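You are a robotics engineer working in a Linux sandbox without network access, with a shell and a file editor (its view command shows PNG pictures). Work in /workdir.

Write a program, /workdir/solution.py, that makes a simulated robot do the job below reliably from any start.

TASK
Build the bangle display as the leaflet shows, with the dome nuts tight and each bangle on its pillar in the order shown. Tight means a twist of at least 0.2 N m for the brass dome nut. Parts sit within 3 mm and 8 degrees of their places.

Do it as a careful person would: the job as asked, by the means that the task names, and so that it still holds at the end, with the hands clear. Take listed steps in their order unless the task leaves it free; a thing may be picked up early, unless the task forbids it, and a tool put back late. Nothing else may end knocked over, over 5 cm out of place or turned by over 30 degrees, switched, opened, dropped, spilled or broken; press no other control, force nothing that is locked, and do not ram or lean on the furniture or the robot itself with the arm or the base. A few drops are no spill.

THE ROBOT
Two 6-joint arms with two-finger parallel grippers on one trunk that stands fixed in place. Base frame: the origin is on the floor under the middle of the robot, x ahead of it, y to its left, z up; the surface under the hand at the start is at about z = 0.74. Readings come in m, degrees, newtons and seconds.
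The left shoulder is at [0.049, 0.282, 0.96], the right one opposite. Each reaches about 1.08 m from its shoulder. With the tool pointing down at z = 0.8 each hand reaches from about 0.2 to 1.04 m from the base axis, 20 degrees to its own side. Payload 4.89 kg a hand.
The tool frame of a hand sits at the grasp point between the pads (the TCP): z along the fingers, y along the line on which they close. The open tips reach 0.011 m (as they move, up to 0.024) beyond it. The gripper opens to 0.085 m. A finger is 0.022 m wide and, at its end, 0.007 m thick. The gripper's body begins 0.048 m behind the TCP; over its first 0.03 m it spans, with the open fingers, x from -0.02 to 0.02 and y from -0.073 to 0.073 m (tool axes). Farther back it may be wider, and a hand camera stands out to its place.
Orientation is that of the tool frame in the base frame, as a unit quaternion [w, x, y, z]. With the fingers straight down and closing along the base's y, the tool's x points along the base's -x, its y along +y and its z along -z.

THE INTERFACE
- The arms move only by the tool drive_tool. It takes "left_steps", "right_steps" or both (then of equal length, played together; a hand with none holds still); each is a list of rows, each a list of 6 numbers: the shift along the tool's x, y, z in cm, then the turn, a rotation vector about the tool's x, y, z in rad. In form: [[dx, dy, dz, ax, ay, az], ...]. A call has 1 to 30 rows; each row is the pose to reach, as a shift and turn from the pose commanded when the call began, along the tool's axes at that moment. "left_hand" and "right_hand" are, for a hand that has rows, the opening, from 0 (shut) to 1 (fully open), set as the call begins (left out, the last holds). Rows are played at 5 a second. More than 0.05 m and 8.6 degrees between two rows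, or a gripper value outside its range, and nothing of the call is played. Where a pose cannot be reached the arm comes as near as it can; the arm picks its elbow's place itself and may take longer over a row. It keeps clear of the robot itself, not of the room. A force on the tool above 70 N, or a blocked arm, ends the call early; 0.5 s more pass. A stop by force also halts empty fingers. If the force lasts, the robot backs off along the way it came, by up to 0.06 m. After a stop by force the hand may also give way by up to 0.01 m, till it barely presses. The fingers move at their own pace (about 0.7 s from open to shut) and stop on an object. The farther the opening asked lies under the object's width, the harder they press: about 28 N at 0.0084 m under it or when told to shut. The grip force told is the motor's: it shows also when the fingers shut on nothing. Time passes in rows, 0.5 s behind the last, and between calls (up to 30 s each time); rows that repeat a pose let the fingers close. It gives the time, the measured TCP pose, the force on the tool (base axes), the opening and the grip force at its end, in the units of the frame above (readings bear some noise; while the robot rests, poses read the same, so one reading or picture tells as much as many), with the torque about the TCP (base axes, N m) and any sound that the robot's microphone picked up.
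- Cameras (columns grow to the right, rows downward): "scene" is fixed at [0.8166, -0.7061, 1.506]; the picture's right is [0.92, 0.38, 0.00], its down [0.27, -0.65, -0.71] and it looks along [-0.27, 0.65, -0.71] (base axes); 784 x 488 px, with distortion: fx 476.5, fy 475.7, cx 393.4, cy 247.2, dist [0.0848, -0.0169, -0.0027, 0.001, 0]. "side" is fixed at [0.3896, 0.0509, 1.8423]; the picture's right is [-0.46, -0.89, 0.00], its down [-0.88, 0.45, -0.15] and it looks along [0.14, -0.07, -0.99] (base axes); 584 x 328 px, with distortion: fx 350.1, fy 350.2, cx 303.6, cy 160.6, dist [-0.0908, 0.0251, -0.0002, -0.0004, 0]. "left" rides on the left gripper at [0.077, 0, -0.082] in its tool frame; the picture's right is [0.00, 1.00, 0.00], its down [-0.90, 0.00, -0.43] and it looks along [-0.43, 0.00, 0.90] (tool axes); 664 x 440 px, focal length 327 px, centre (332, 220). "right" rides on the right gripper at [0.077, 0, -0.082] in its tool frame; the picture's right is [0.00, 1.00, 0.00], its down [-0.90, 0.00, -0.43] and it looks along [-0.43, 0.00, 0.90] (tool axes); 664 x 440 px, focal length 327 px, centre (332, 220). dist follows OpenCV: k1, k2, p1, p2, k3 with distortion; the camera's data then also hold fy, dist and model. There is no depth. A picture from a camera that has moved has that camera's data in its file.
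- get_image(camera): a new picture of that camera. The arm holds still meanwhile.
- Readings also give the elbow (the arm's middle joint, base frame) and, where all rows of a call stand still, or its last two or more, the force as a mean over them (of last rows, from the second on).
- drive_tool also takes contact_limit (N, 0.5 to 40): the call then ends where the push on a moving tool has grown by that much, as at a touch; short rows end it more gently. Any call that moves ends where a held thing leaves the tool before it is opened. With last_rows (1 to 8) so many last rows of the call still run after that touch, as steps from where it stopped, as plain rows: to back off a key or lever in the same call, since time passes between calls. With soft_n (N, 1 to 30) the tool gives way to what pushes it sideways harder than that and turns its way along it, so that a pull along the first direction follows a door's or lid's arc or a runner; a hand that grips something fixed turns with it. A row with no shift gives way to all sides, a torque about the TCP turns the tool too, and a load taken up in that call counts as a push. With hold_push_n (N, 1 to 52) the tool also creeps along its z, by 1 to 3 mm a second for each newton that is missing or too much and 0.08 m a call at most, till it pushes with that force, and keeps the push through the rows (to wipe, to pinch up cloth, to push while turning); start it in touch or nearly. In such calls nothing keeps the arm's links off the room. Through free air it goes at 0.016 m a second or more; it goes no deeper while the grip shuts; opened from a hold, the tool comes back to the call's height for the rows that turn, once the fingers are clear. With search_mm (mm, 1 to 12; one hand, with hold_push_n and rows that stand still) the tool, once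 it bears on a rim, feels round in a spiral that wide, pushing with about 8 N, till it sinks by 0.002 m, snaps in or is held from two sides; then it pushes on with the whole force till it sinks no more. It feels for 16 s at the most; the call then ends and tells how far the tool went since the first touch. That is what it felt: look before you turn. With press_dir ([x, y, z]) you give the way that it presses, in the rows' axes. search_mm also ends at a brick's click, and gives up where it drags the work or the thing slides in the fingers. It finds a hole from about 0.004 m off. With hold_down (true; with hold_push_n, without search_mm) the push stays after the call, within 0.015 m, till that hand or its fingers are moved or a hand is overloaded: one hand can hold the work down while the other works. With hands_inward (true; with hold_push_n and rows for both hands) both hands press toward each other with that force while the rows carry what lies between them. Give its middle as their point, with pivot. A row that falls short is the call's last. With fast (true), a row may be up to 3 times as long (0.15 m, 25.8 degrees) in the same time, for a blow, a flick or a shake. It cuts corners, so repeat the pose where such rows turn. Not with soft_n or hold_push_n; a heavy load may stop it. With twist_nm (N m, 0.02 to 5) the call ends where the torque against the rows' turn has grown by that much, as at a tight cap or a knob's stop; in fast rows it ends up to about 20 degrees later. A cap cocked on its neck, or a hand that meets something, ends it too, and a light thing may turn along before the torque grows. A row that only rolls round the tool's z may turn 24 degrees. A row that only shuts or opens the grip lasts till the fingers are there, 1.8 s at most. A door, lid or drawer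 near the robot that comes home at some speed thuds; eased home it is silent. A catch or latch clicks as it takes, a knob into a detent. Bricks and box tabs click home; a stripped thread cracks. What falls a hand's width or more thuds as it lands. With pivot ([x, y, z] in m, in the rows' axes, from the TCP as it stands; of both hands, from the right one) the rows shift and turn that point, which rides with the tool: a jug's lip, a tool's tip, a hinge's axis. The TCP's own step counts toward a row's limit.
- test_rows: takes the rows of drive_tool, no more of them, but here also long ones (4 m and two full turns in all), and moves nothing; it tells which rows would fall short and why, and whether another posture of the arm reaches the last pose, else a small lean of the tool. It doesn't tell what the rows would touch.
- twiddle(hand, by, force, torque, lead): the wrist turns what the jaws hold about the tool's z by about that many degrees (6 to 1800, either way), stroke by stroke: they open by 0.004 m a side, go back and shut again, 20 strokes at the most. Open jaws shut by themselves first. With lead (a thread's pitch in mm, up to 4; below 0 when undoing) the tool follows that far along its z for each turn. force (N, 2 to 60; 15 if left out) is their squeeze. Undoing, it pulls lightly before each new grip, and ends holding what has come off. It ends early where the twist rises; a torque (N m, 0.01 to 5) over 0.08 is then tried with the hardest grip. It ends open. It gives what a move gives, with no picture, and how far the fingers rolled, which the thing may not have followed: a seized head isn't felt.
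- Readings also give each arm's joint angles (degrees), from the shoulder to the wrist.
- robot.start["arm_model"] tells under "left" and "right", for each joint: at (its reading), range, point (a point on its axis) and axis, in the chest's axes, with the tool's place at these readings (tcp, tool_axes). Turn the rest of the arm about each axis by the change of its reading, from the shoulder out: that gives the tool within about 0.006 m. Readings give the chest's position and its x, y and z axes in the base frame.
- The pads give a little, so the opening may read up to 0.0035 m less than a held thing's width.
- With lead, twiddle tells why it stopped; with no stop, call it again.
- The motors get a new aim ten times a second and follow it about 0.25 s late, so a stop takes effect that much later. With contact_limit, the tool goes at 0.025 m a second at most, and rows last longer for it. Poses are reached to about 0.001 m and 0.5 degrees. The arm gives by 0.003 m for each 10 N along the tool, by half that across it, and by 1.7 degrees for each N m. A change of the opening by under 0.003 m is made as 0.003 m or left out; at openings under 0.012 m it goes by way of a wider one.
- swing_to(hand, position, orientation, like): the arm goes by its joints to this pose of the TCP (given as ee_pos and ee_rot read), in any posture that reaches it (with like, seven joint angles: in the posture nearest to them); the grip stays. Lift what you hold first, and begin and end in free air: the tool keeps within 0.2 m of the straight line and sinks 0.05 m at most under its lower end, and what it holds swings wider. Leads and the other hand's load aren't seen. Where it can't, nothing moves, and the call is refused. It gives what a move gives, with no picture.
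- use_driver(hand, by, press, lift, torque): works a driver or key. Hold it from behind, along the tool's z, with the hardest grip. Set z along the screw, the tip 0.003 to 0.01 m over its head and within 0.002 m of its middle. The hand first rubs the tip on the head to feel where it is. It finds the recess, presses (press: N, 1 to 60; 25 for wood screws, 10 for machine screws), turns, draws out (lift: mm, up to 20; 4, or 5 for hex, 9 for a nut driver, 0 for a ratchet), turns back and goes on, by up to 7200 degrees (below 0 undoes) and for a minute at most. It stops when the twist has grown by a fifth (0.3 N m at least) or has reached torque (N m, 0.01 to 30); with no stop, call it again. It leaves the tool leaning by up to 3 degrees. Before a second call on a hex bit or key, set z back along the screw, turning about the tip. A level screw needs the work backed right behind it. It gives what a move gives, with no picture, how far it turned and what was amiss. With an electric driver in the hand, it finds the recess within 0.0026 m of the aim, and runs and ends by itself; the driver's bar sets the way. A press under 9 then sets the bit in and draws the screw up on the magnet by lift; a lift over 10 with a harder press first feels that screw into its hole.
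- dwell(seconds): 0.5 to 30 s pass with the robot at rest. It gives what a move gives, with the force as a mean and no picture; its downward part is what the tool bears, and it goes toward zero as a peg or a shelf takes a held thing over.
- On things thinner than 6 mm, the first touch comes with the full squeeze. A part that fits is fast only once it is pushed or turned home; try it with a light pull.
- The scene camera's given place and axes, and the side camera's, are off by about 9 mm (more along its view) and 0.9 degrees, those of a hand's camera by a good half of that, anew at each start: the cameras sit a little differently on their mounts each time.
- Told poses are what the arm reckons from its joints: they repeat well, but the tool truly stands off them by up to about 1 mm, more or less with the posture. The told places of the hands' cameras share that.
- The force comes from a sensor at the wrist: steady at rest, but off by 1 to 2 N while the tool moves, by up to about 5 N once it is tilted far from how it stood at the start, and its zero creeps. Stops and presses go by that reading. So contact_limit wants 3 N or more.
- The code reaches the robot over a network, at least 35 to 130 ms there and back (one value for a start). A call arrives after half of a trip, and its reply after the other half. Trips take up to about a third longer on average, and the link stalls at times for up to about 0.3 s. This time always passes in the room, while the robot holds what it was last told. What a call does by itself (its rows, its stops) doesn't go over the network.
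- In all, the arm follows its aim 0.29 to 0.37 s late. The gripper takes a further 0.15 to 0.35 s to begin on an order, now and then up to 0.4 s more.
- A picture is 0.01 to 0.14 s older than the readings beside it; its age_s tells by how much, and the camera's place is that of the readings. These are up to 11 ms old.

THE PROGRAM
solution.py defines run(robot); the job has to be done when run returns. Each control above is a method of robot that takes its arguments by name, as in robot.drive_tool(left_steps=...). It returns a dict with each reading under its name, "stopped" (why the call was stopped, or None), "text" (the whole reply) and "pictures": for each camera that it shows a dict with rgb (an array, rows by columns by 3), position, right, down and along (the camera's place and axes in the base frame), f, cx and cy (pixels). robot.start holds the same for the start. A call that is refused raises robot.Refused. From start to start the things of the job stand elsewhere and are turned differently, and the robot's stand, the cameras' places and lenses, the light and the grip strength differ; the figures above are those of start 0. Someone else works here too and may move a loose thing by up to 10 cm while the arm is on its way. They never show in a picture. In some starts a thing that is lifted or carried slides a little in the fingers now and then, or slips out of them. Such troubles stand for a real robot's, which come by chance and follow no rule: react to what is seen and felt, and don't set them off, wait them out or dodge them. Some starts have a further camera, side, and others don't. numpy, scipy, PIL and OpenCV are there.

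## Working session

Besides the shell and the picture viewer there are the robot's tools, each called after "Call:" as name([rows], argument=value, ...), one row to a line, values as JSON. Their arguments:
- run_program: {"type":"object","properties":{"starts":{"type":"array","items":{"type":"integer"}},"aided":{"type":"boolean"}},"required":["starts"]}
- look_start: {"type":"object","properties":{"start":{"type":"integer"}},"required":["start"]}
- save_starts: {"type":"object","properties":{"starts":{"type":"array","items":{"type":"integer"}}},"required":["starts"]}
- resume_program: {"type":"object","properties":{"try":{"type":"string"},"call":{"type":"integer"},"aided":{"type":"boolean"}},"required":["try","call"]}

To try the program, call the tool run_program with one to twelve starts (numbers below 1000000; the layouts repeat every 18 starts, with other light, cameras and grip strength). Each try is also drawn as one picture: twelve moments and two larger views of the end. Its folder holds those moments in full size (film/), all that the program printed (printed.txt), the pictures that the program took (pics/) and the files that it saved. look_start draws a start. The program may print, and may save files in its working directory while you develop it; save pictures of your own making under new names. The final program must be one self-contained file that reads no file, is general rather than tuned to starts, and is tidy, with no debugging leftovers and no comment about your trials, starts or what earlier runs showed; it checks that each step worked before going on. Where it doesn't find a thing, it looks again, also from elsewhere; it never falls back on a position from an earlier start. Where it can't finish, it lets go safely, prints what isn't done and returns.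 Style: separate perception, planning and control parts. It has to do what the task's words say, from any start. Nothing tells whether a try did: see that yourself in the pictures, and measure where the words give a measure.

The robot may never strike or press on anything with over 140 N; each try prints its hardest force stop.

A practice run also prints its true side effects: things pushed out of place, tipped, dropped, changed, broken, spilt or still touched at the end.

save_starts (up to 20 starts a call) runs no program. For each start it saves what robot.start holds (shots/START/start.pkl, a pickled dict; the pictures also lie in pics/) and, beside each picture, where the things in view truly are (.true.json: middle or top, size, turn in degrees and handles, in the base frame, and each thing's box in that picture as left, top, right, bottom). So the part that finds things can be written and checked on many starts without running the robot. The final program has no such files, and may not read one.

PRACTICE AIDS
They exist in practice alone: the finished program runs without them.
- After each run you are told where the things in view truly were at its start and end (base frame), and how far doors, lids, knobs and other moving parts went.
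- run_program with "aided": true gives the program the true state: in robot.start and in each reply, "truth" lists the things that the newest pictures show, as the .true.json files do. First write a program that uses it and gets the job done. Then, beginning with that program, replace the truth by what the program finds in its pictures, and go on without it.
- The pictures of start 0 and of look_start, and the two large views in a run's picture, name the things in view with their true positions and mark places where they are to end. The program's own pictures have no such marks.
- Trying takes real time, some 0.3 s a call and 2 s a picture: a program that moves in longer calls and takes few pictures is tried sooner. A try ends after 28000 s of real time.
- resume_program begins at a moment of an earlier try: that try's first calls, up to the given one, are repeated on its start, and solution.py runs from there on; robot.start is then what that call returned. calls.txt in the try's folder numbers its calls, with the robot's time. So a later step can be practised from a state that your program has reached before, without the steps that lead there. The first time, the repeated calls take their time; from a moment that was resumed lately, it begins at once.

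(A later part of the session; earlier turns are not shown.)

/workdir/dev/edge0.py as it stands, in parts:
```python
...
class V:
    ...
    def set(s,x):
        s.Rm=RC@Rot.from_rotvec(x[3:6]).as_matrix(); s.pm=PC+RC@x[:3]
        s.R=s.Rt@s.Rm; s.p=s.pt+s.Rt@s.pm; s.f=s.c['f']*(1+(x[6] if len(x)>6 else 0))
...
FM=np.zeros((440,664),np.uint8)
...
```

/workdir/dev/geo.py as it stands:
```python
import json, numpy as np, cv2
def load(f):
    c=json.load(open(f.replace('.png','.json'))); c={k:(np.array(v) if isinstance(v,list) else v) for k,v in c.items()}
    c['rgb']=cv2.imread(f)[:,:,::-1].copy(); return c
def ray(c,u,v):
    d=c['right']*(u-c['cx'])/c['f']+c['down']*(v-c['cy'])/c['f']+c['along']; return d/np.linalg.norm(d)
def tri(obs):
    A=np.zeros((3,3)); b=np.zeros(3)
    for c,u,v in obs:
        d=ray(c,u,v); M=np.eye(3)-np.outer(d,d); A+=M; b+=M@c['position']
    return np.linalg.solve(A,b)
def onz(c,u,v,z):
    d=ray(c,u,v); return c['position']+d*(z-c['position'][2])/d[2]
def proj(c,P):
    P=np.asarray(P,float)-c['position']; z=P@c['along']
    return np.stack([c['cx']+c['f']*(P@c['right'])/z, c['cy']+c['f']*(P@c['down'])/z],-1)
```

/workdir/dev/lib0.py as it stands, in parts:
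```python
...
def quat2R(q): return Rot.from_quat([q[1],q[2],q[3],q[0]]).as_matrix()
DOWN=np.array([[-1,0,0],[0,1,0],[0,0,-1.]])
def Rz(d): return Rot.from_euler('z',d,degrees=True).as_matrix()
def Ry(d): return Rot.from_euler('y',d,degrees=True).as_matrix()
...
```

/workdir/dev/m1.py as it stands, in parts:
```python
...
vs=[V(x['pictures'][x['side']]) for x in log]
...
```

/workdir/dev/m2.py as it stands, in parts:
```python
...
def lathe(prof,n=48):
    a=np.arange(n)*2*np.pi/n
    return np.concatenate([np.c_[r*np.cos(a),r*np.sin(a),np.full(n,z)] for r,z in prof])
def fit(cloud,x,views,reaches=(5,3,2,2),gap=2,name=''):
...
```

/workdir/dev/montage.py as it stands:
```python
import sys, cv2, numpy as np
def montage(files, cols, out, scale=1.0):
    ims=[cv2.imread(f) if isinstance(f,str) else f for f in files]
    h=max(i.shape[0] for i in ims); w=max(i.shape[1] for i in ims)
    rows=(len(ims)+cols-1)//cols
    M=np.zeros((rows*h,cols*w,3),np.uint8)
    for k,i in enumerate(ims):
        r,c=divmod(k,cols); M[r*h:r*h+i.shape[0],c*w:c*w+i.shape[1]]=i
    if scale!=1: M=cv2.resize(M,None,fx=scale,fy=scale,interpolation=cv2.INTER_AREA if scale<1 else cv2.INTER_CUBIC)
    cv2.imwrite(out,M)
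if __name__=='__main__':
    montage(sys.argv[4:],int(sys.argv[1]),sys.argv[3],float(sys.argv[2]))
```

View /workdir/v/a.png

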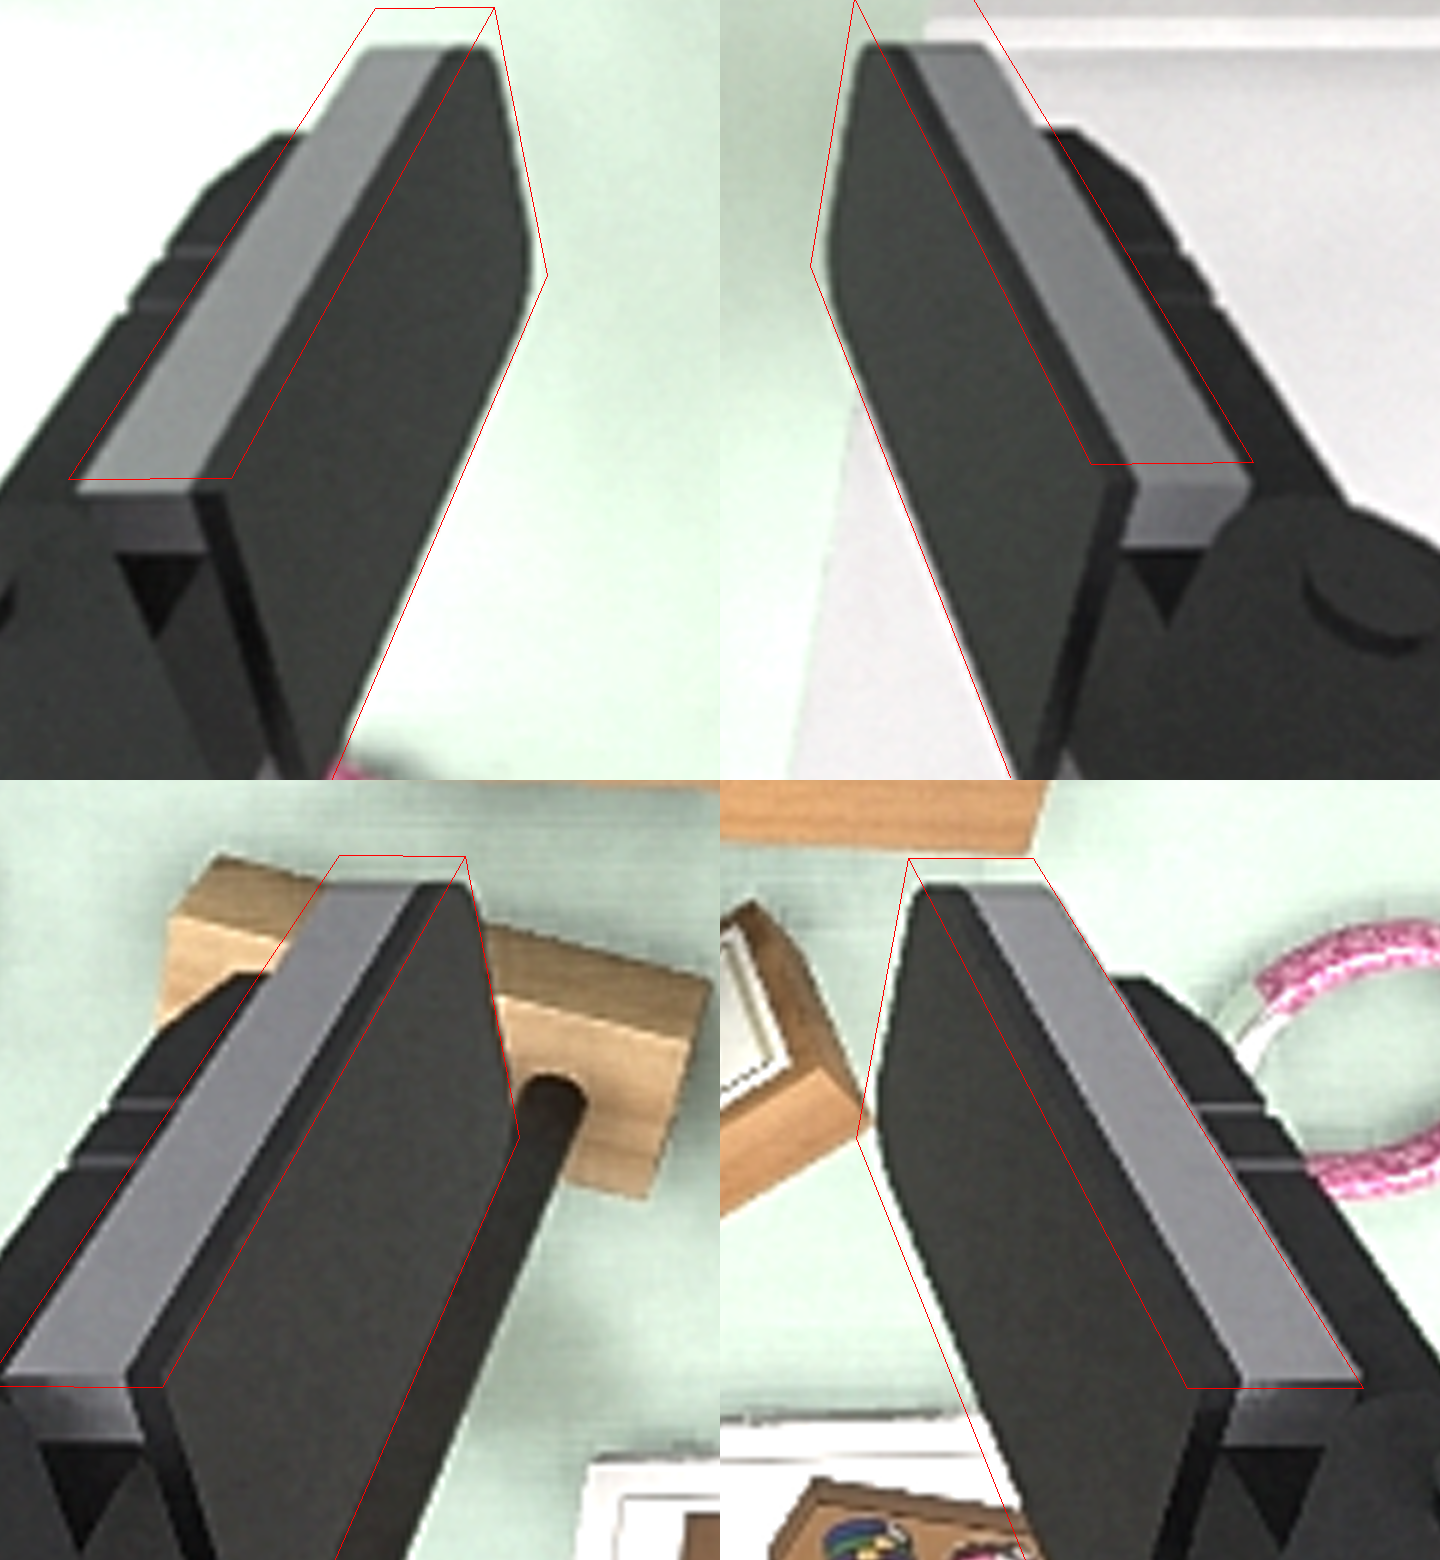

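```bash
cd /workdir; cat > dev/lib1.py <<'E'
from lib0 import *
np.set_printoptions(precision=4,suppress=True,linewidth=170)
def tip(w): return 0.011+np.sqrt(0.0575**2-(0.037-(0.085-w)/2)**2)-0.044
def ori(yaw,tilt=0): return Rz(yaw)@Ry(tilt)@DOWN
class A:
    def __init__(s,robot,side):
        s.r=robot; s.side=side; s.read(robot.start)
    def read(s,r,tag=None):
        s.last=r; k=s.side
        s.p=np.array(r[k+'_ee_pos']); s.R=quat2R(r[k+'_ee_rot']); s.q=r[k+'_joint angles']
        M=s.R@DOWN.T; y=np.degrees(np.arctan2(-M[0,1],M[1,1])); g=(s.q[6]-s.q[0])*(1 if k=='left' else -1)
        s.yaw=y+360*round((g-y)/360); s.tilt=np.degrees(np.arctan2(-M[2,0],M[2,2]))
        if tag:
            std=('stopped','text','time','chest','truth','pictures','left_','right_','left j','right j')
            print(tag,'t',r['time'],'p',s.p*1000,'yaw %.1f tilt %.1f'%(s.yaw,s.tilt),'F',r[k+'_ft_force'],'T',r[k+'_ft_torque'],'w',r[k+'_opening'],r[k+'_grip_force'],r['stopped'],{a:b for a,b in r.items() if not a.startswith(std)})
        return r
    def play(s,poses,hand=None,tag=None,**kw):
        p,R=s.p,s.R
        for i in range(0,len(poses),30):
            c=poses[i:i+30]
            a={s.side+'_steps':[list(np.r_[R.T@(q-p)*100,Rot.from_matrix(R.T@Q).as_rotvec()]) for q,Q in c]}
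            if hand is not None: a[s.side+'_hand']=hand/0.085
            r=s.read(s.r.drive_tool(**a,**kw),tag)
            if r['stopped']: break
            p,R=c[-1]
        return r
    def go(s,p,yaw=None,tilt=0,step=0.045,hold=1,**kw):
        p=np.array(p,float); yaw=s.yaw if yaw is None else yaw
        n=max(np.linalg.norm(p-s.p)/step,np.hypot(yaw-s.yaw,tilt-s.tilt)/8,1e-3)
        n=int(np.ceil(n*1.5)); t=np.arange(1,n+1)/n; t=t*t*(3-2*t)
        P=[(s.p+(p-s.p)*u,ori(s.yaw+(yaw-s.yaw)*u,s.tilt+(tilt-s.tilt)*u)) for u in t]
        return s.play(P+[P[-1]]*hold,**kw)
    def stay(s,n=1,**kw): return s.play([(s.p,s.R)]*n,**kw)
    def dz(s,d,step=0.004,**kw):
        n=int(np.ceil(abs(d)/step)); return s.play([(s.p+[0,0,d*(i+1)/n],s.R) for i in range(n)],**kw)
    def pic(s): return s.r.get_image(camera=s.side)
    def dwell(s,t=0.5,tag=None): return s.read(s.r.dwell(seconds=t),tag)
def B(x,y): return (Rz(-93.74)@[x,y,0])[:2]+[0.62057,0.01915]
E
cat > solution.py <<'E'
import sys; sys.path.insert(0,'/workdir/dev')
from lib1 import *
def run(robot):
    L=A(robot,'left'); R=A(robot,'right')
    R.go([0.4,-0.6,1.08],0)
    T=0.742
    L.go([0.484,-0.1919,0.95],0,tag='above'); L.dwell(tag='d'); L.dwell(tag='d'); L.dwell(1,tag='d')
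    L.go([0.484,-0.1919,0.86],0,tag='above'); L.dwell(tag='d'); L.pic()
    L.go([0.484,-0.1919,T+0.018+tip(.05)],0,tag='down',step=0.02); L.dwell(tag='d'); L.pic()
    L.stay(hand=0.04,tag='grip'); L.dwell(tag='d'); L.pic()
    L.dz(0.14,step=0.03,tag='lift'); L.pic()
    s=B(0,-0.016); z=0.840+0.018+tip(.05)
    L.go([*s,z+0.02],0,tag='over'); L.go([*s,z+0.005],0,tag='over'); L.pic()
    L.dz(-0.085,contact_limit=5,tag='ins'); L.pic()
    L.stay(hand=0.07,tag='open'); L.dz(0.12,step=0.03,tag='up'); L.pic()
    n=[0.51233,-0.00862]
    L.go([*n,0.92],0,hand=0.045); L.go([*n,0.80],0,tag='abovenut'); L.pic()
    L.go([*n,T+0.003+tip(.027)],0,tag='down',step=0.02)
    L.stay(hand=0.018,tag='grip'); L.dwell(tag='d'); L.pic()
    L.dz(0.13,step=0.03,tag='lift'); L.pic()
    z=0.840+0.003+tip(.027)
    L.go([*s,z+0.02],0,tag='over'); L.go([*s,z+0.005],0,tag='over'); L.pic()
    L.dz(-0.02,step=0.002,contact_limit=4,tag='touch'); L.pic(); L.dwell(tag='d')
E
```

```text
(no output)
```

Call:
run_program(starts=[0])

```text
start 0: the program ran to its end; ended at 51 s after 39 calls; force stops 0; side effects: stand nut2 is still touched; picture: runs/006_start0/film.png
truly, at the start (base frame, m): oak display base middle [0.62, 0.019, 0.789], turned -93.0 degrees; cream velvet pillar middle [0.485, -0.192, 0.771], turned -142.0 degrees; cream velvet pillar middle [0.592, -0.232, 0.771], turned -173.0 degrees; cream velvet pillar middle [0.826, -0.171, 0.771], turned -76.0 degrees; black display bangle middle [0.718, 0.373, 0.745], turned -136.0 degrees; tan display bangle middle [0.71, -0.265, 0.745], turned -170.0 degrees; red display bangle middle [0.426, 0.157, 0.745], turned -115.0 degrees; brown studded display bangle middle [0.529, -0.335, 0.745], turned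 -123.0 degrees; pink glitter display bangle middle [0.755, 0.26, 0.745], turned -108.0 degrees; silver glitter display bangle middle [0.578, 0.382, 0.745], turned 6.0 degrees; blue display bangle middle [0.576, 0.261, 0.745], turned -149.0 degrees; green display bangle middle [0.444, 0.397, 0.745], turned 158.0 degrees; purple display bangle middle [0.636, -0.37, 0.745], turned -75.0 degrees; black sign post middle [0.752, -0.109, 0.827], turned -108.0 degrees; black sign post middle [0.735, -0.16, 0.827], turned -108.0 degrees; header sign middle [0.777, 0.073, 0.765], turned 131.0 degrees
truly, at the end (base frame, m): oak display base middle [0.62, 0.019, 0.789], turned -93.0 degrees; cream velvet pillar middle [0.605, 0.02, 0.793], turned -142.0 degrees; cream velvet pillar middle [0.592, -0.232, 0.771], turned -173.0 degrees; cream velvet pillar middle [0.826, -0.171, 0.771], turned -76.0 degrees; black display bangle middle [0.718, 0.373, 0.745], turned -136.0 degrees; tan display bangle middle [0.71, -0.265, 0.745], turned -170.0 degrees; red display bangle middle [0.426, 0.157, 0.745], turned -115.0 degrees; brown studded display bangle middle [0.529, -0.335, 0.745], turned -123.0 degrees; pink glitter display bangle middle [0.755, 0.26, 0.745], turned -108.0 degrees; silver glitter display bangle middle [0.578, 0.382, 0.745], turned 6.0 degrees; blue display bangle middle [0.576, 0.261, 0.745], turned -149.0 degrees; green display bangle middle [0.444, 0.397, 0.745], turned 158.0 degrees; purple display bangle middle [0.636, -0.37, 0.745], turned -75.0 degrees; black sign post middle [0.752, -0.109, 0.827], turned -108.0 degrees; black sign post middle [0.735, -0.16, 0.827], turned -108.0 degrees; header sign middle [0.777, 0.073, 0.765], turned 131.0 degrees
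84.3 -192.3  781.2] yaw -0.0 tilt 0.1 F [-0.1, -0.2, 0.2] T [0.03, -0.02, 0.01] w 0.0852 0.1 None {}
d t 18.1 p [ 484.3 -192.3  781.3] yaw -0.0 tilt 0.1 F [0.0, -0.4, 0.1] T [0.05, -0.01, 0.0] w 0.0852 0.0 None {}
grip t 19.8 p [ 484.3 -192.3  781.4] yaw 0.0 tilt -0.0 F [-0.2, -0.5, 0.4] T [0.07, -0.04, 0.01] w 0.0497 22.1 None {}
d t 20.9 p [ 484.3 -192.3  781.4] yaw 0.0 tilt -0.0 F [-0.3, -0.4, 0.4] T [0.06, -0.05, 0.02] w 0.0497 22.4 None {}
lift t 22.7 p [ 483.8 -191.8  921.6] yaw -0.0 tilt 0.1 F [0.0, -0.2, -1.4] T [0.02, 0.0, -0.01] w 0.0497 22.4 None {}
over t 25.5 p [604.4  20.4 898.7] yaw 0.0 tilt -0.0 F [-0.3, -0.6, -0.8] T [0.08, -0.05, 0.0] w 0.0497 21.9 None {}
over t 26.6 p [604.6  20.  883.8] yaw -0.0 tilt -0.1 F [-0.4, 0.0, -0.2] T [0.01, -0.06, 0.01] w 0.0497 22.4 None {}
ins t 31.9 p [604.8  19.8 803.7] yaw -0.0 tilt -0.1 F [-0.5, -0.7, 0.7] T [0.08, -0.03, 0.0] w 0.0497 27.5 stopped in row 22 (left hand): the force on the tool changed by as much as was asked; the commanded pose now lies on the row's line, as far along as the tool got {}
open t 33.3 p [604.8  19.9 803.7] yaw -0.0 tilt -0.1 F [-0.4, -0.3, 0.1] T [0.04, -0.07, 0.0] w 0.0703 0.0 None {}
up t 34.8 p [604.2  20.2 923.6] yaw -0.0 tilt -0.1 F [0.2, -0.5, -0.7] T [0.08, 0.02, 0.0] w 0.0703 0.0 None {}
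abovenut t 38.6 p [512.   -8.8 799.9] yaw -0.0 tilt 0.1 F [-0.4, -0.4, 0.1] T [0.06, -0.05, 0.01] w 0.0456 0.1 None {}
down t 40.2 p [512.6  -8.6 769. ] yaw -0.0 tilt -0.1 F [-0.1, -0.2, 0.1] T [0.04, -0.02, 0.01] w 0.0456 0.1 None {}
grip t 41.5 p [512.5  -8.6 769.1] yaw -0.0 tilt -0.1 F [-0.1, -0.1, -0.1] T [0.05, -0.01, 0.01] w 0.0276 23.4 None {}
d t 42.6 p [512.5  -8.6 769.1] yaw -0.0 tilt -0.1 F [0.0, 0.2, -0.2] T [0.0, 0.0, 0.01] w 0.0276 22.5 None {}
lift t 44.4 p [512.5  -8.8 898.7] yaw -0.0 tilt -0.1 F [0.3, -0.4, -1.6] T [0.05, 0.02, 0.0] w 0.0276 23.1 None {}
over t 46.2 p [604.5  20.7 887.4] yaw -0.0 tilt 0.1 F [-0.3, -0.3, -1.1] T [0.03, -0.05, -0.02] w 0.0276 23.3 None {}
over t 47.3 p [605.2  19.7 871.3] yaw -0.0 tilt -0.1 F [0.0, -0.1, -0.6] T [0.02, -0.01, 0.02] w 0.0276 23.4 None {}
touch t 49.6 p [604.7  19.8 860.5] yaw -0.0 tilt -0.1 F [-0.6, -0.3, 0.4] T [0.07, -0.04, 0.0] w 0.0271 22.4 stopped in row 8 (left hand): the force on the tool changed by as much as was asked; the commanded pose now lies on the row's line, as far along as the tool got {}
d t 50.8 p [604.7  19.8 860.5] yaw -0.0 tilt -0.1 F [-0.4, -0.4, 0.4] T [0.06, -0.05, -0.01] w 0.0271 22.3 None {}
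```

```bash
cd /workdir; head -8 runs/006_start0/printed.txt; python3 dev/montage.py 3 0.9 v/a.png $(ls runs/006_start0/pics/*_left.png | tail -n +3)
```

```text
above t 8.2 p [ 484.2 -191.9  950. ] yaw -0.0 tilt -0.1 F [0.0, -0.2, 0.0] T [0.02, -0.01, 0.0] w 0.0852 0.0 None {}
d t 9.3 p [ 484.2 -191.8  950. ] yaw -0.0 tilt -0.1 F [0.0, 0.0, 0.0] T [0.0, 0.01, 0.0] w 0.0852 0.1 None {}
d t 10.4 p [ 484.2 -191.8  950. ] yaw -0.0 tilt -0.1 F [0.1, 0.0, -0.2] T [0.0, 0.02, 0.0] w 0.0852 0.0 None {}
d t 12.0 p [ 484.2 -191.8  950. ] yaw -0.0 tilt -0.1 F [0.2, -0.1, -0.3] T [0.01, 0.02, 0.0] w 0.0852 0.0 None {}
above t 13.7 p [ 483.8 -191.6  859.4] yaw -0.0 tilt 0.1 F [-0.3, -0.3, -0.2] T [0.04, -0.05, -0.01] w 0.0852 0.1 None {}
d t 14.8 p [ 483.8 -191.6  859.7] yaw -0.0 tilt 0.1 F [-0.2, -0.4, -0.2] T [0.05, -0.04, -0.01] w 0.0852 0.0 None {}
down t 17.0 p [ 484.3 -192.3  781.2] yaw -0.0 tilt 0.1 F [-0.1, -0.2, 0.2] T [0.03, -0.02, 0.01] w 0.0852 0.1 None {}
d t 18.1 p [ 484.3 -192.3  781.3] yaw -0.0 tilt 0.1 F [0.0, -0.4, 0.1] T [0.05, -0.01, 0.0] w 0.0852 0.0 None {}
```

View /workdir/v/a.png

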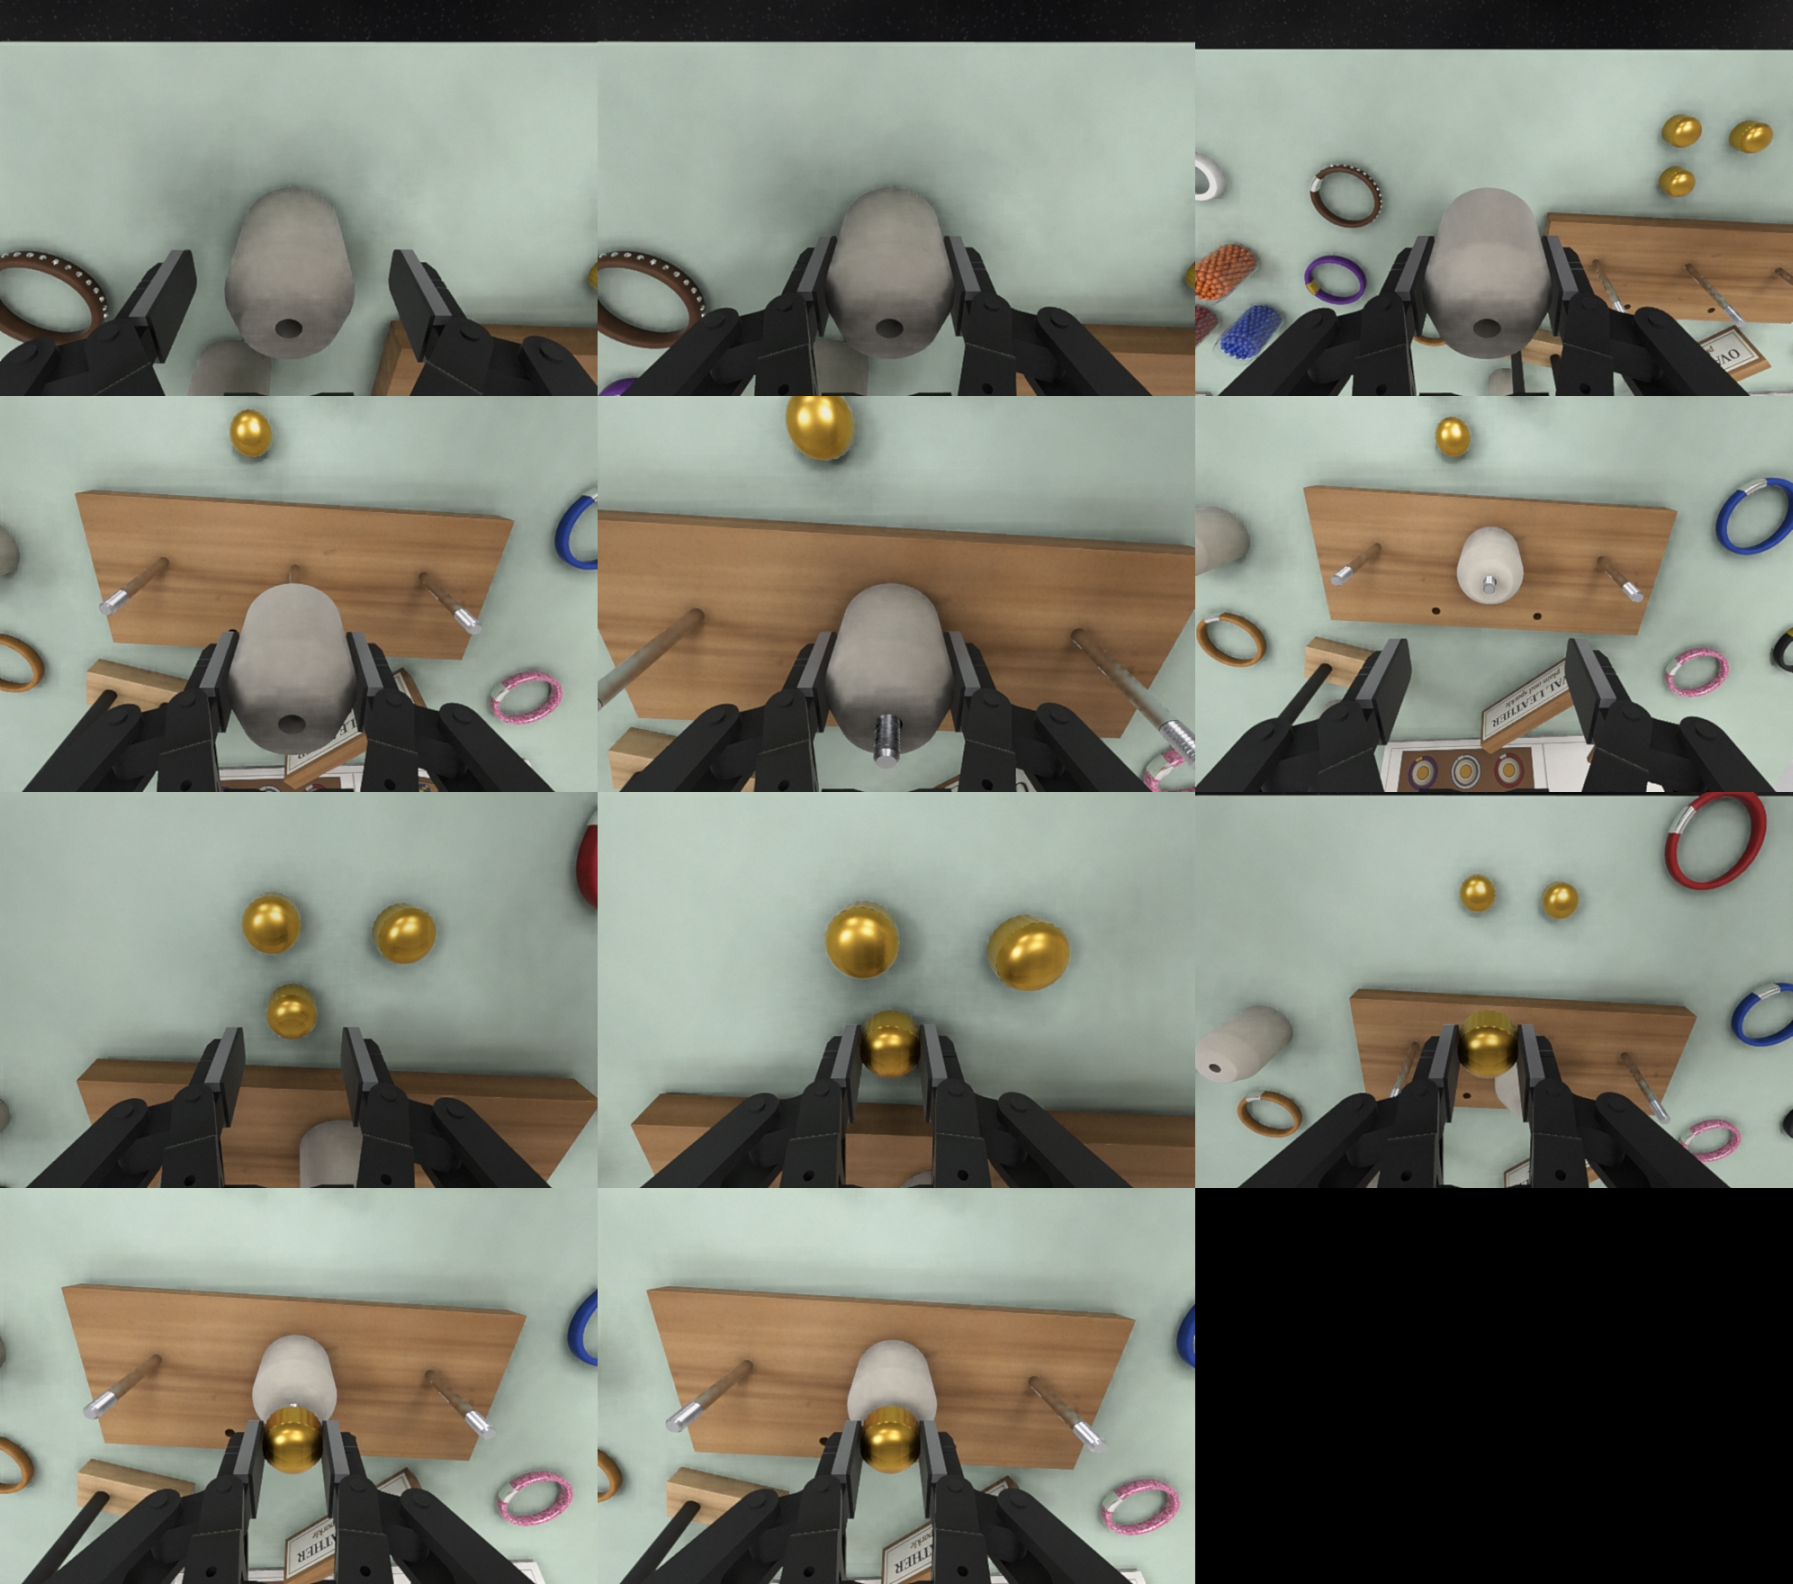

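```bash
cd /workdir; cat > solution.py <<'E'
import sys; sys.path.insert(0,'/workdir/dev')
from lib1 import *
def run(robot):
    L=A(robot,'left'); R=A(robot,'right')
    for i in range(4):
        r=L.read(robot.twiddle(hand='left',by=1080,force=15,torque=0.35,lead=1.25),'tw'); print(r['text'].split('chest')[-1][-10:], [l for l in r['text'].split('\n') if not l.startswith(('left_','right_','chest'))])
        L.pic()
        if r['stopped']: break
E
```

```text
(no output)
```

Call:
resume_program(try="runs/006_start0", call=39)

```text
start 0: the program ran to its end; ended at 259 s after 6 calls; force stops 0; side effects: none; picture: runs/007_start0/film.png
truly, at the start (base frame, m): oak display base middle [0.62, 0.019, 0.789], turned -93.0 degrees; cream velvet pillar middle [0.485, -0.192, 0.771], turned -142.0 degrees; cream velvet pillar middle [0.592, -0.232, 0.771], turned -173.0 degrees; cream velvet pillar middle [0.826, -0.171, 0.771], turned -76.0 degrees; black display bangle middle [0.718, 0.373, 0.745], turned -136.0 degrees; tan display bangle middle [0.71, -0.265, 0.745], turned -170.0 degrees; red display bangle middle [0.426, 0.157, 0.745], turned -115.0 degrees; brown studded display bangle middle [0.529, -0.335, 0.745], turned -123.0 degrees; pink glitter display bangle middle [0.755, 0.26, 0.745], turned -108.0 degrees; silver glitter display bangle middle [0.578, 0.382, 0.745], turned 6.0 degrees; blue display bangle middle [0.576, 0.261, 0.745], turned -149.0 degrees; green display bangle middle [0.444, 0.397, 0.745], turned 158.0 degrees; purple display bangle middle [0.636, -0.37, 0.745], turned -75.0 degrees; black sign post middle [0.752, -0.109, 0.827], turned -108.0 degrees; black sign post middle [0.735, -0.16, 0.827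], turned -108.0 degrees; header sign middle [0.777, 0.073, 0.765], turned 131.0 degrees
truly, at the end (base frame, m): oak display base middle [0.62, 0.019, 0.789], turned -93.0 degrees; cream velvet pillar middle [0.605, 0.021, 0.793], turned -142.0 degrees; cream velvet pillar middle [0.592, -0.232, 0.771], turned -173.0 degrees; cream velvet pillar middle [0.826, -0.171, 0.771], turned -76.0 degrees; black display bangle middle [0.718, 0.373, 0.745], turned -136.0 degrees; tan display bangle middle [0.71, -0.265, 0.745], turned -170.0 degrees; red display bangle middle [0.426, 0.157, 0.745], turned -115.0 degrees; brown studded display bangle middle [0.529, -0.335, 0.745], turned -123.0 degrees; pink glitter display bangle middle [0.755, 0.26, 0.745], turned -108.0 degrees; silver glitter display bangle middle [0.578, 0.382, 0.745], turned 6.0 degrees; blue display bangle middle [0.576, 0.261, 0.745], turned -149.0 degrees; green display bangle middle [0.444, 0.397, 0.745], turned 158.0 degrees; purple display bangle middle [0.636, -0.37, 0.745], turned -75.0 degrees; black sign post middle [0.752, -0.109, 0.827], turned -108.0 degrees; black sign post middle [0.735, -0.16, 0.827], turned -108.0 degrees; header sign middle [0.777, 0.073, 0.765], turned 131.0 degrees
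tw t 115.4 p [604.   19.8 858.6] yaw -179.7 tilt -0.6 F [0.2, -0.2, -0.1] T [0.03, 0.02, 0.0] w 0.0415 0.1 None {'fingers rolled': 1080.0, 'strokes': 7}
strokes: 7 ['time: 115.4', 'fingers rolled: 1080.0', 'strokes: 7']
tw t 178.4 p [604.1  19.2 855.9] yaw -179.5 tilt -0.8 F [0.0, -0.2, -0.1] T [0.03, -0.01, 0.0] w 0.0415 0.1 None {'fingers rolled': 900.0, 'strokes': 6}
strokes: 6 ['time: 178.4', 'fingers rolled: 900.0', 'strokes: 6']
tw t 258.8 p [604.1  19.6 855.7] yaw -45.0 tilt 1.0 F [-0.5, -0.5, -0.5] T [0.05, -0.08, 0.0] w 0.042 0.1 the twist at the wrist rose to the torque asked for {'fingers rolled': 569.0, 'strokes': 9}
 asked for ['time: 258.8', 'fingers rolled: 569.0', 'strokes: 9', 'stopped: the twist at the wrist rose to the torque asked for']
```

```bash
cd /workdir; tail -8 runs/007_start0/calls.txt; ls runs/007_start0/pics runs/007_start0/film; python3 dev/montage.py 3 0.9 v/a.png $(ls runs/007_start0/pics/*_left.png | tail -n 3)
```

```text
38 49.7 s get_image
39 50.8 s dwell
40 115.4 s twiddle
41 115.5 s get_image
42 178.4 s twiddle
43 178.5 s get_image
44 258.8 s twiddle
45 258.9 s get_image
runs/007_start0/film:
00_0s.png
01_8s.png
02_14s.png
03_20s.png
04_26s.png
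05_32s.png
06_44s.png
07_50s.png
08_115s.png
09_178s.png
10_259s.png
11_259s.png

runs/007_start0/pics:
051_left.json
051_left.png
054_left.json
054_left.png
057_left.json
057_left.png
```

View /workdir/v/a.png

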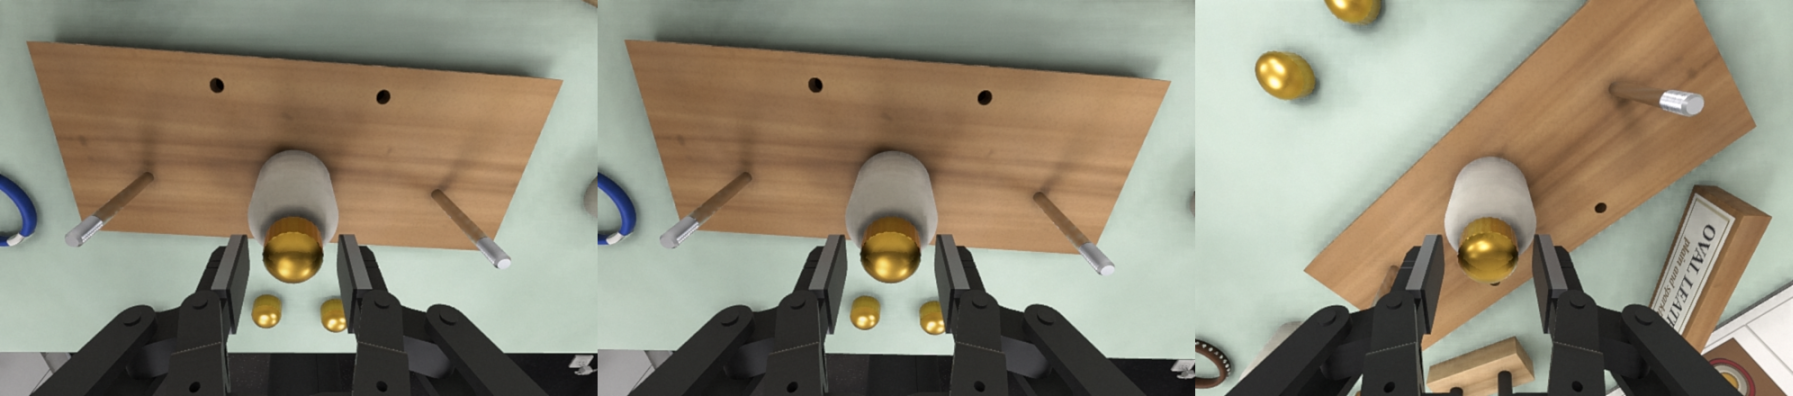

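View /workdir/runs/007_start0/film.png

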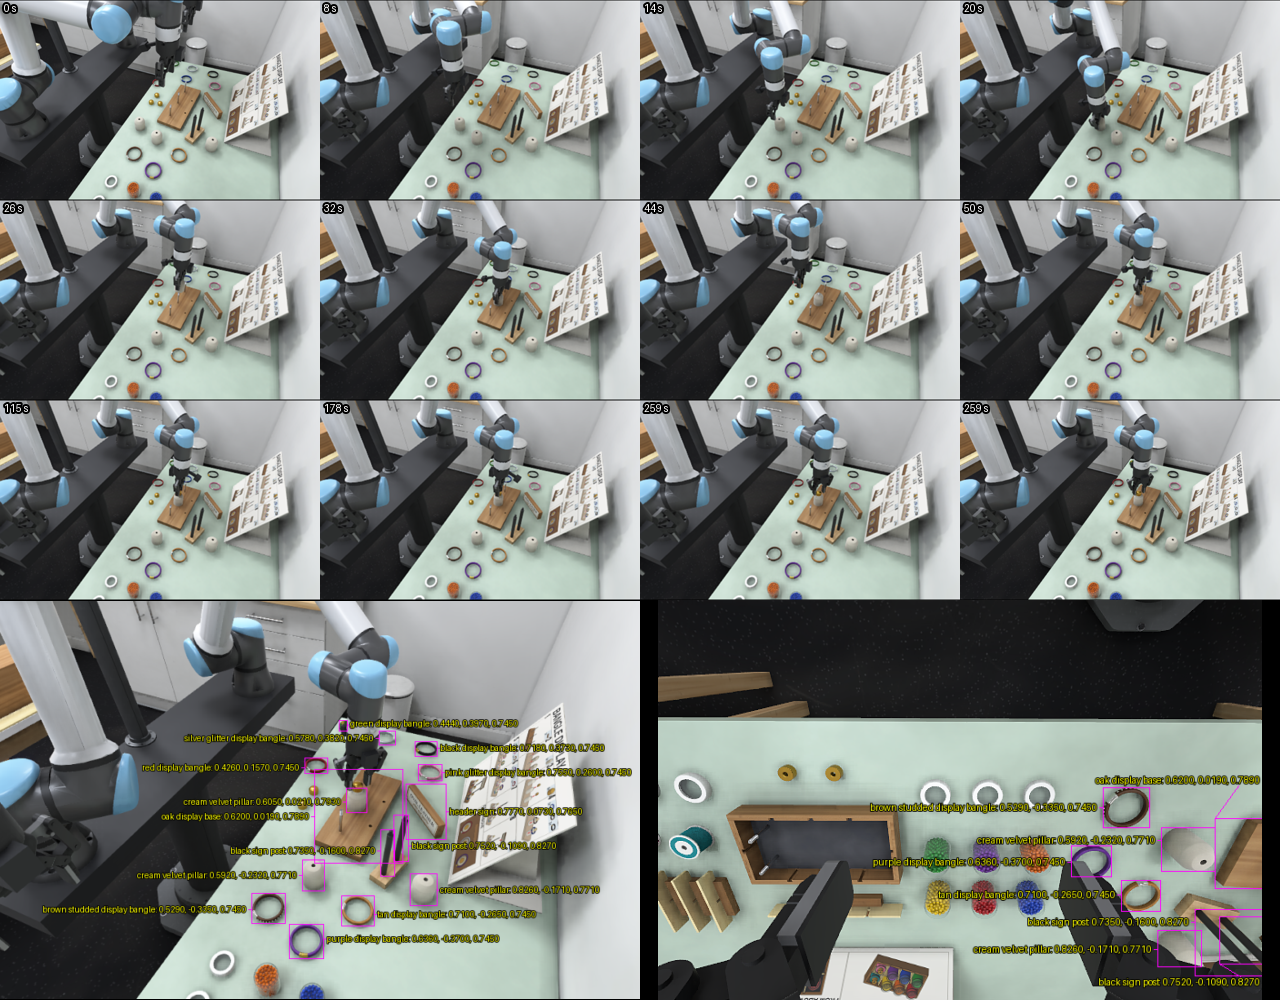

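```bash
cd /workdir; for r in 005_start0 006_start0 007_start0; do ls -la --time-style=full-iso runs/$r | head -12; done; cat > dev/m3.py <<'E'
from m2 import *
import geo,glob
def nut(x):
    t=np.radians([0,15,30,45,60,75,89])
    return (lathe([(x[3],0),(x[3],x[4])]+[(x[3]*np.cos(a),x[4]+(x[5]-x[4])*np.sin(a)) for a in t[1:]])+x[:3])/1000
import edge0
edge0.FM[4:-4,4:-4]=0
def ld(f):
    v=V(geo.load(f)); v.set(cal['left']); return v
fs=sorted(glob.glob('runs/006_start0/pics/*_left.png'))
print(fs)
fit(nut,[512.3,-8.6,742,13.6,12,21],[ld(f) for f in fs[8:10]]+vs[:12],name='table')
for f in fs[-2:]+sorted(glob.glob('runs/007_start0/pics/*_left.png')):
    v=ld(f); print(v.pt*1000)
    fit(lambda x:nut(np.r_[x,13.6,12,21.5]),[604.6,20,v.pt[2]*1000-28],[v],name=f)
E
python3 dev/m3.py
```

```text
total 26536
drwxr-xr-x 4 agent agent     4096 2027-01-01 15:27:17.359572558 +0000 .
drwxr-xr-x 8 agent agent     4096 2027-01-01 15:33:21.115587901 +0000 ..
-rw-r--r-- 1 agent agent     1572 1970-01-01 00:00:00.000000000 +0000 calls.txt
drwxr-xr-x 2 agent agent     4096 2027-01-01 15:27:17.327572557 +0000 film
-rw-r--r-- 1 agent agent  1607050 1970-01-01 00:00:00.000000000 +0000 film.png
-rw-r--r-- 1 agent agent 25531150 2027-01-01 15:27:11.899572328 +0000 log.pkl
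drwxr-xr-x 2 agent agent     4096 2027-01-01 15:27:11.833659255 +0000 pics
-rw-r--r-- 1 agent agent     3207 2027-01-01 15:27:11.855572326 +0000 printed.txt
-rw-r--r-- 1 agent agent     1543 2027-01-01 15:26:04.810352076 +0000 solution.py
total 1488
drwxr-xr-x 4 agent agent    4096 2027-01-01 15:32:43.047586295 +0000 .
drwxr-xr-x 8 agent agent    4096 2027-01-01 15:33:21.115587901 +0000 ..
-rw-r--r-- 1 agent agent     755 1970-01-01 00:00:00.000000000 +0000 calls.txt
drwxr-xr-x 2 agent agent    4096 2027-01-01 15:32:43.035586294 +0000 film
-rw-r--r-- 1 agent agent 1492076 1970-01-01 00:00:00.000000000 +0000 film.png
drwxr-xr-x 2 agent agent    4096 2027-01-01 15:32:18.533223963 +0000 pics
-rw-r--r-- 1 agent agent    3208 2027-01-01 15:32:20.307899943 +0000 printed.txt
-rw-r--r-- 1 agent agent    1228 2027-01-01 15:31:30.017797932 +0000 solution.py
total 1564
drwxr-xr-x 4 agent agent    4096 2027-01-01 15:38:12.811600204 +0000 .
drwxr-xr-x 8 agent agent    4096 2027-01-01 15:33:21.115587901 +0000 ..
-rw-r--r-- 1 agent agent     875 1970-01-01 00:00:00.000000000 +0000 calls.txt
drwxr-xr-x 2 agent agent    4096 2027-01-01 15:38:12.803600203 +0000 film
-rw-r--r-- 1 agent agent 1570885 1970-01-01 00:00:00.000000000 +0000 film.png
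drwxr-xr-x 2 agent agent    4096 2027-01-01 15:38:04.183829722 +0000 pics
-rw-r--r-- 1 agent agent     767 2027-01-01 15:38:03.153127884 +0000 printed.txt
-rw-r--r-- 1 agent agent     409 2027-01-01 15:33:21.122538011 +0000 solution.py
['runs/006_start0/pics/000_left.png', 'runs/006_start0/pics/010_left.png', 'runs/006_start0/pics/013_left.png', 'runs/006_start0/pics/017_left.png', 'runs/006_start0/pics/019_left.png', 'runs/006_start0/pics/023_left.png', 'runs/006_start0/pics/026_left.png', 'runs/006_start0/pics/029_left.png', 'runs/006_start0/pics/033_left.png', 'runs/006_start0/pics/037_left.png', 'runs/006_start0/pics/040_left.png', 'runs/006_start0/pics/043_left.png', 'runs/006_start0/pics/046_left.png']
table [512.35  -8.58 742.07  13.49  12.69  22.17] 0.21 14
[605.396  20.442 871.287]
runs/006_start0/pics/043_left.png [604.37  20.5  845.38] 0.15 1
[605.281  20.153 860.573]
runs/006_start0/pics/046_left.png [604.06  20.21 834.59] 0.2 1
[604.277  20.366 858.781]
runs/007_start0/pics/051_left.png [605.2   20.13 831.36] 0.11 1
[604.146  20.207 855.904]
runs/007_start0/pics/054_left.png [604.88  20.26 828.23] 0.16 1
[604.438  20.159 855.684]
runs/007_start0/pics/057_left.png [603.78  21.05 828.05] 0.18 1
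```

```bash
cd /workdir; cat > solution.py <<'E'
import sys; sys.path.insert(0,'/workdir/dev')
from lib1 import *
def run(robot):
    L=A(robot,'left'); R=A(robot,'right')
    c=L.p.copy(); c[:2]=B(0,-0.016)
    def roll(y1,dz,step,**kw):
        n=int(np.ceil(abs(y1-L.yaw)/step)); y0=L.yaw; z0=c[2]
        r=L.play([(np.r_[c[:2],z0+dz*(i+1)/n],ori(y0+(y1-y0)*(i+1)/n)) for i in range(n)],**kw)
        c[2]=z0+dz*(L.yaw-y0)/(y1-y0); return r
    for k in range(9):
        L.stay(hand=0.036,tag='open')
        roll(135,0,23,tag='back')
        L.stay(hand=0.02,tag='grip')
        r=roll(-185,-320/360*0.00125,23,twist_nm=0.12,tag='turn')
        if r['stopped']: break
    L.dwell(tag='d'); L.pic()
    L.stay(hand=0.036,tag='open'); roll(60,0,23,tag='back'); L.stay(hand=0.0,tag='grip')
    for k in range(8):
        y=L.yaw; L.play([(c,ori(y-2.5)),(c,ori(y-5)),(c,ori(y-5)),(c,ori(y-5))],tag='tight')
        if abs(L.last['left_ft_torque'][2])>0.4: break
    L.stay(hand=0.036,tag='open');L.pic()
    L.dz(0.1,step=0.03)
    T=ori(0,-35); L.go(np.array([c[0]-0.14,c[1],0.91])-T@[0.077,0,-0.082],0,-35); L.pic()
E
```

```text
(no output)
```

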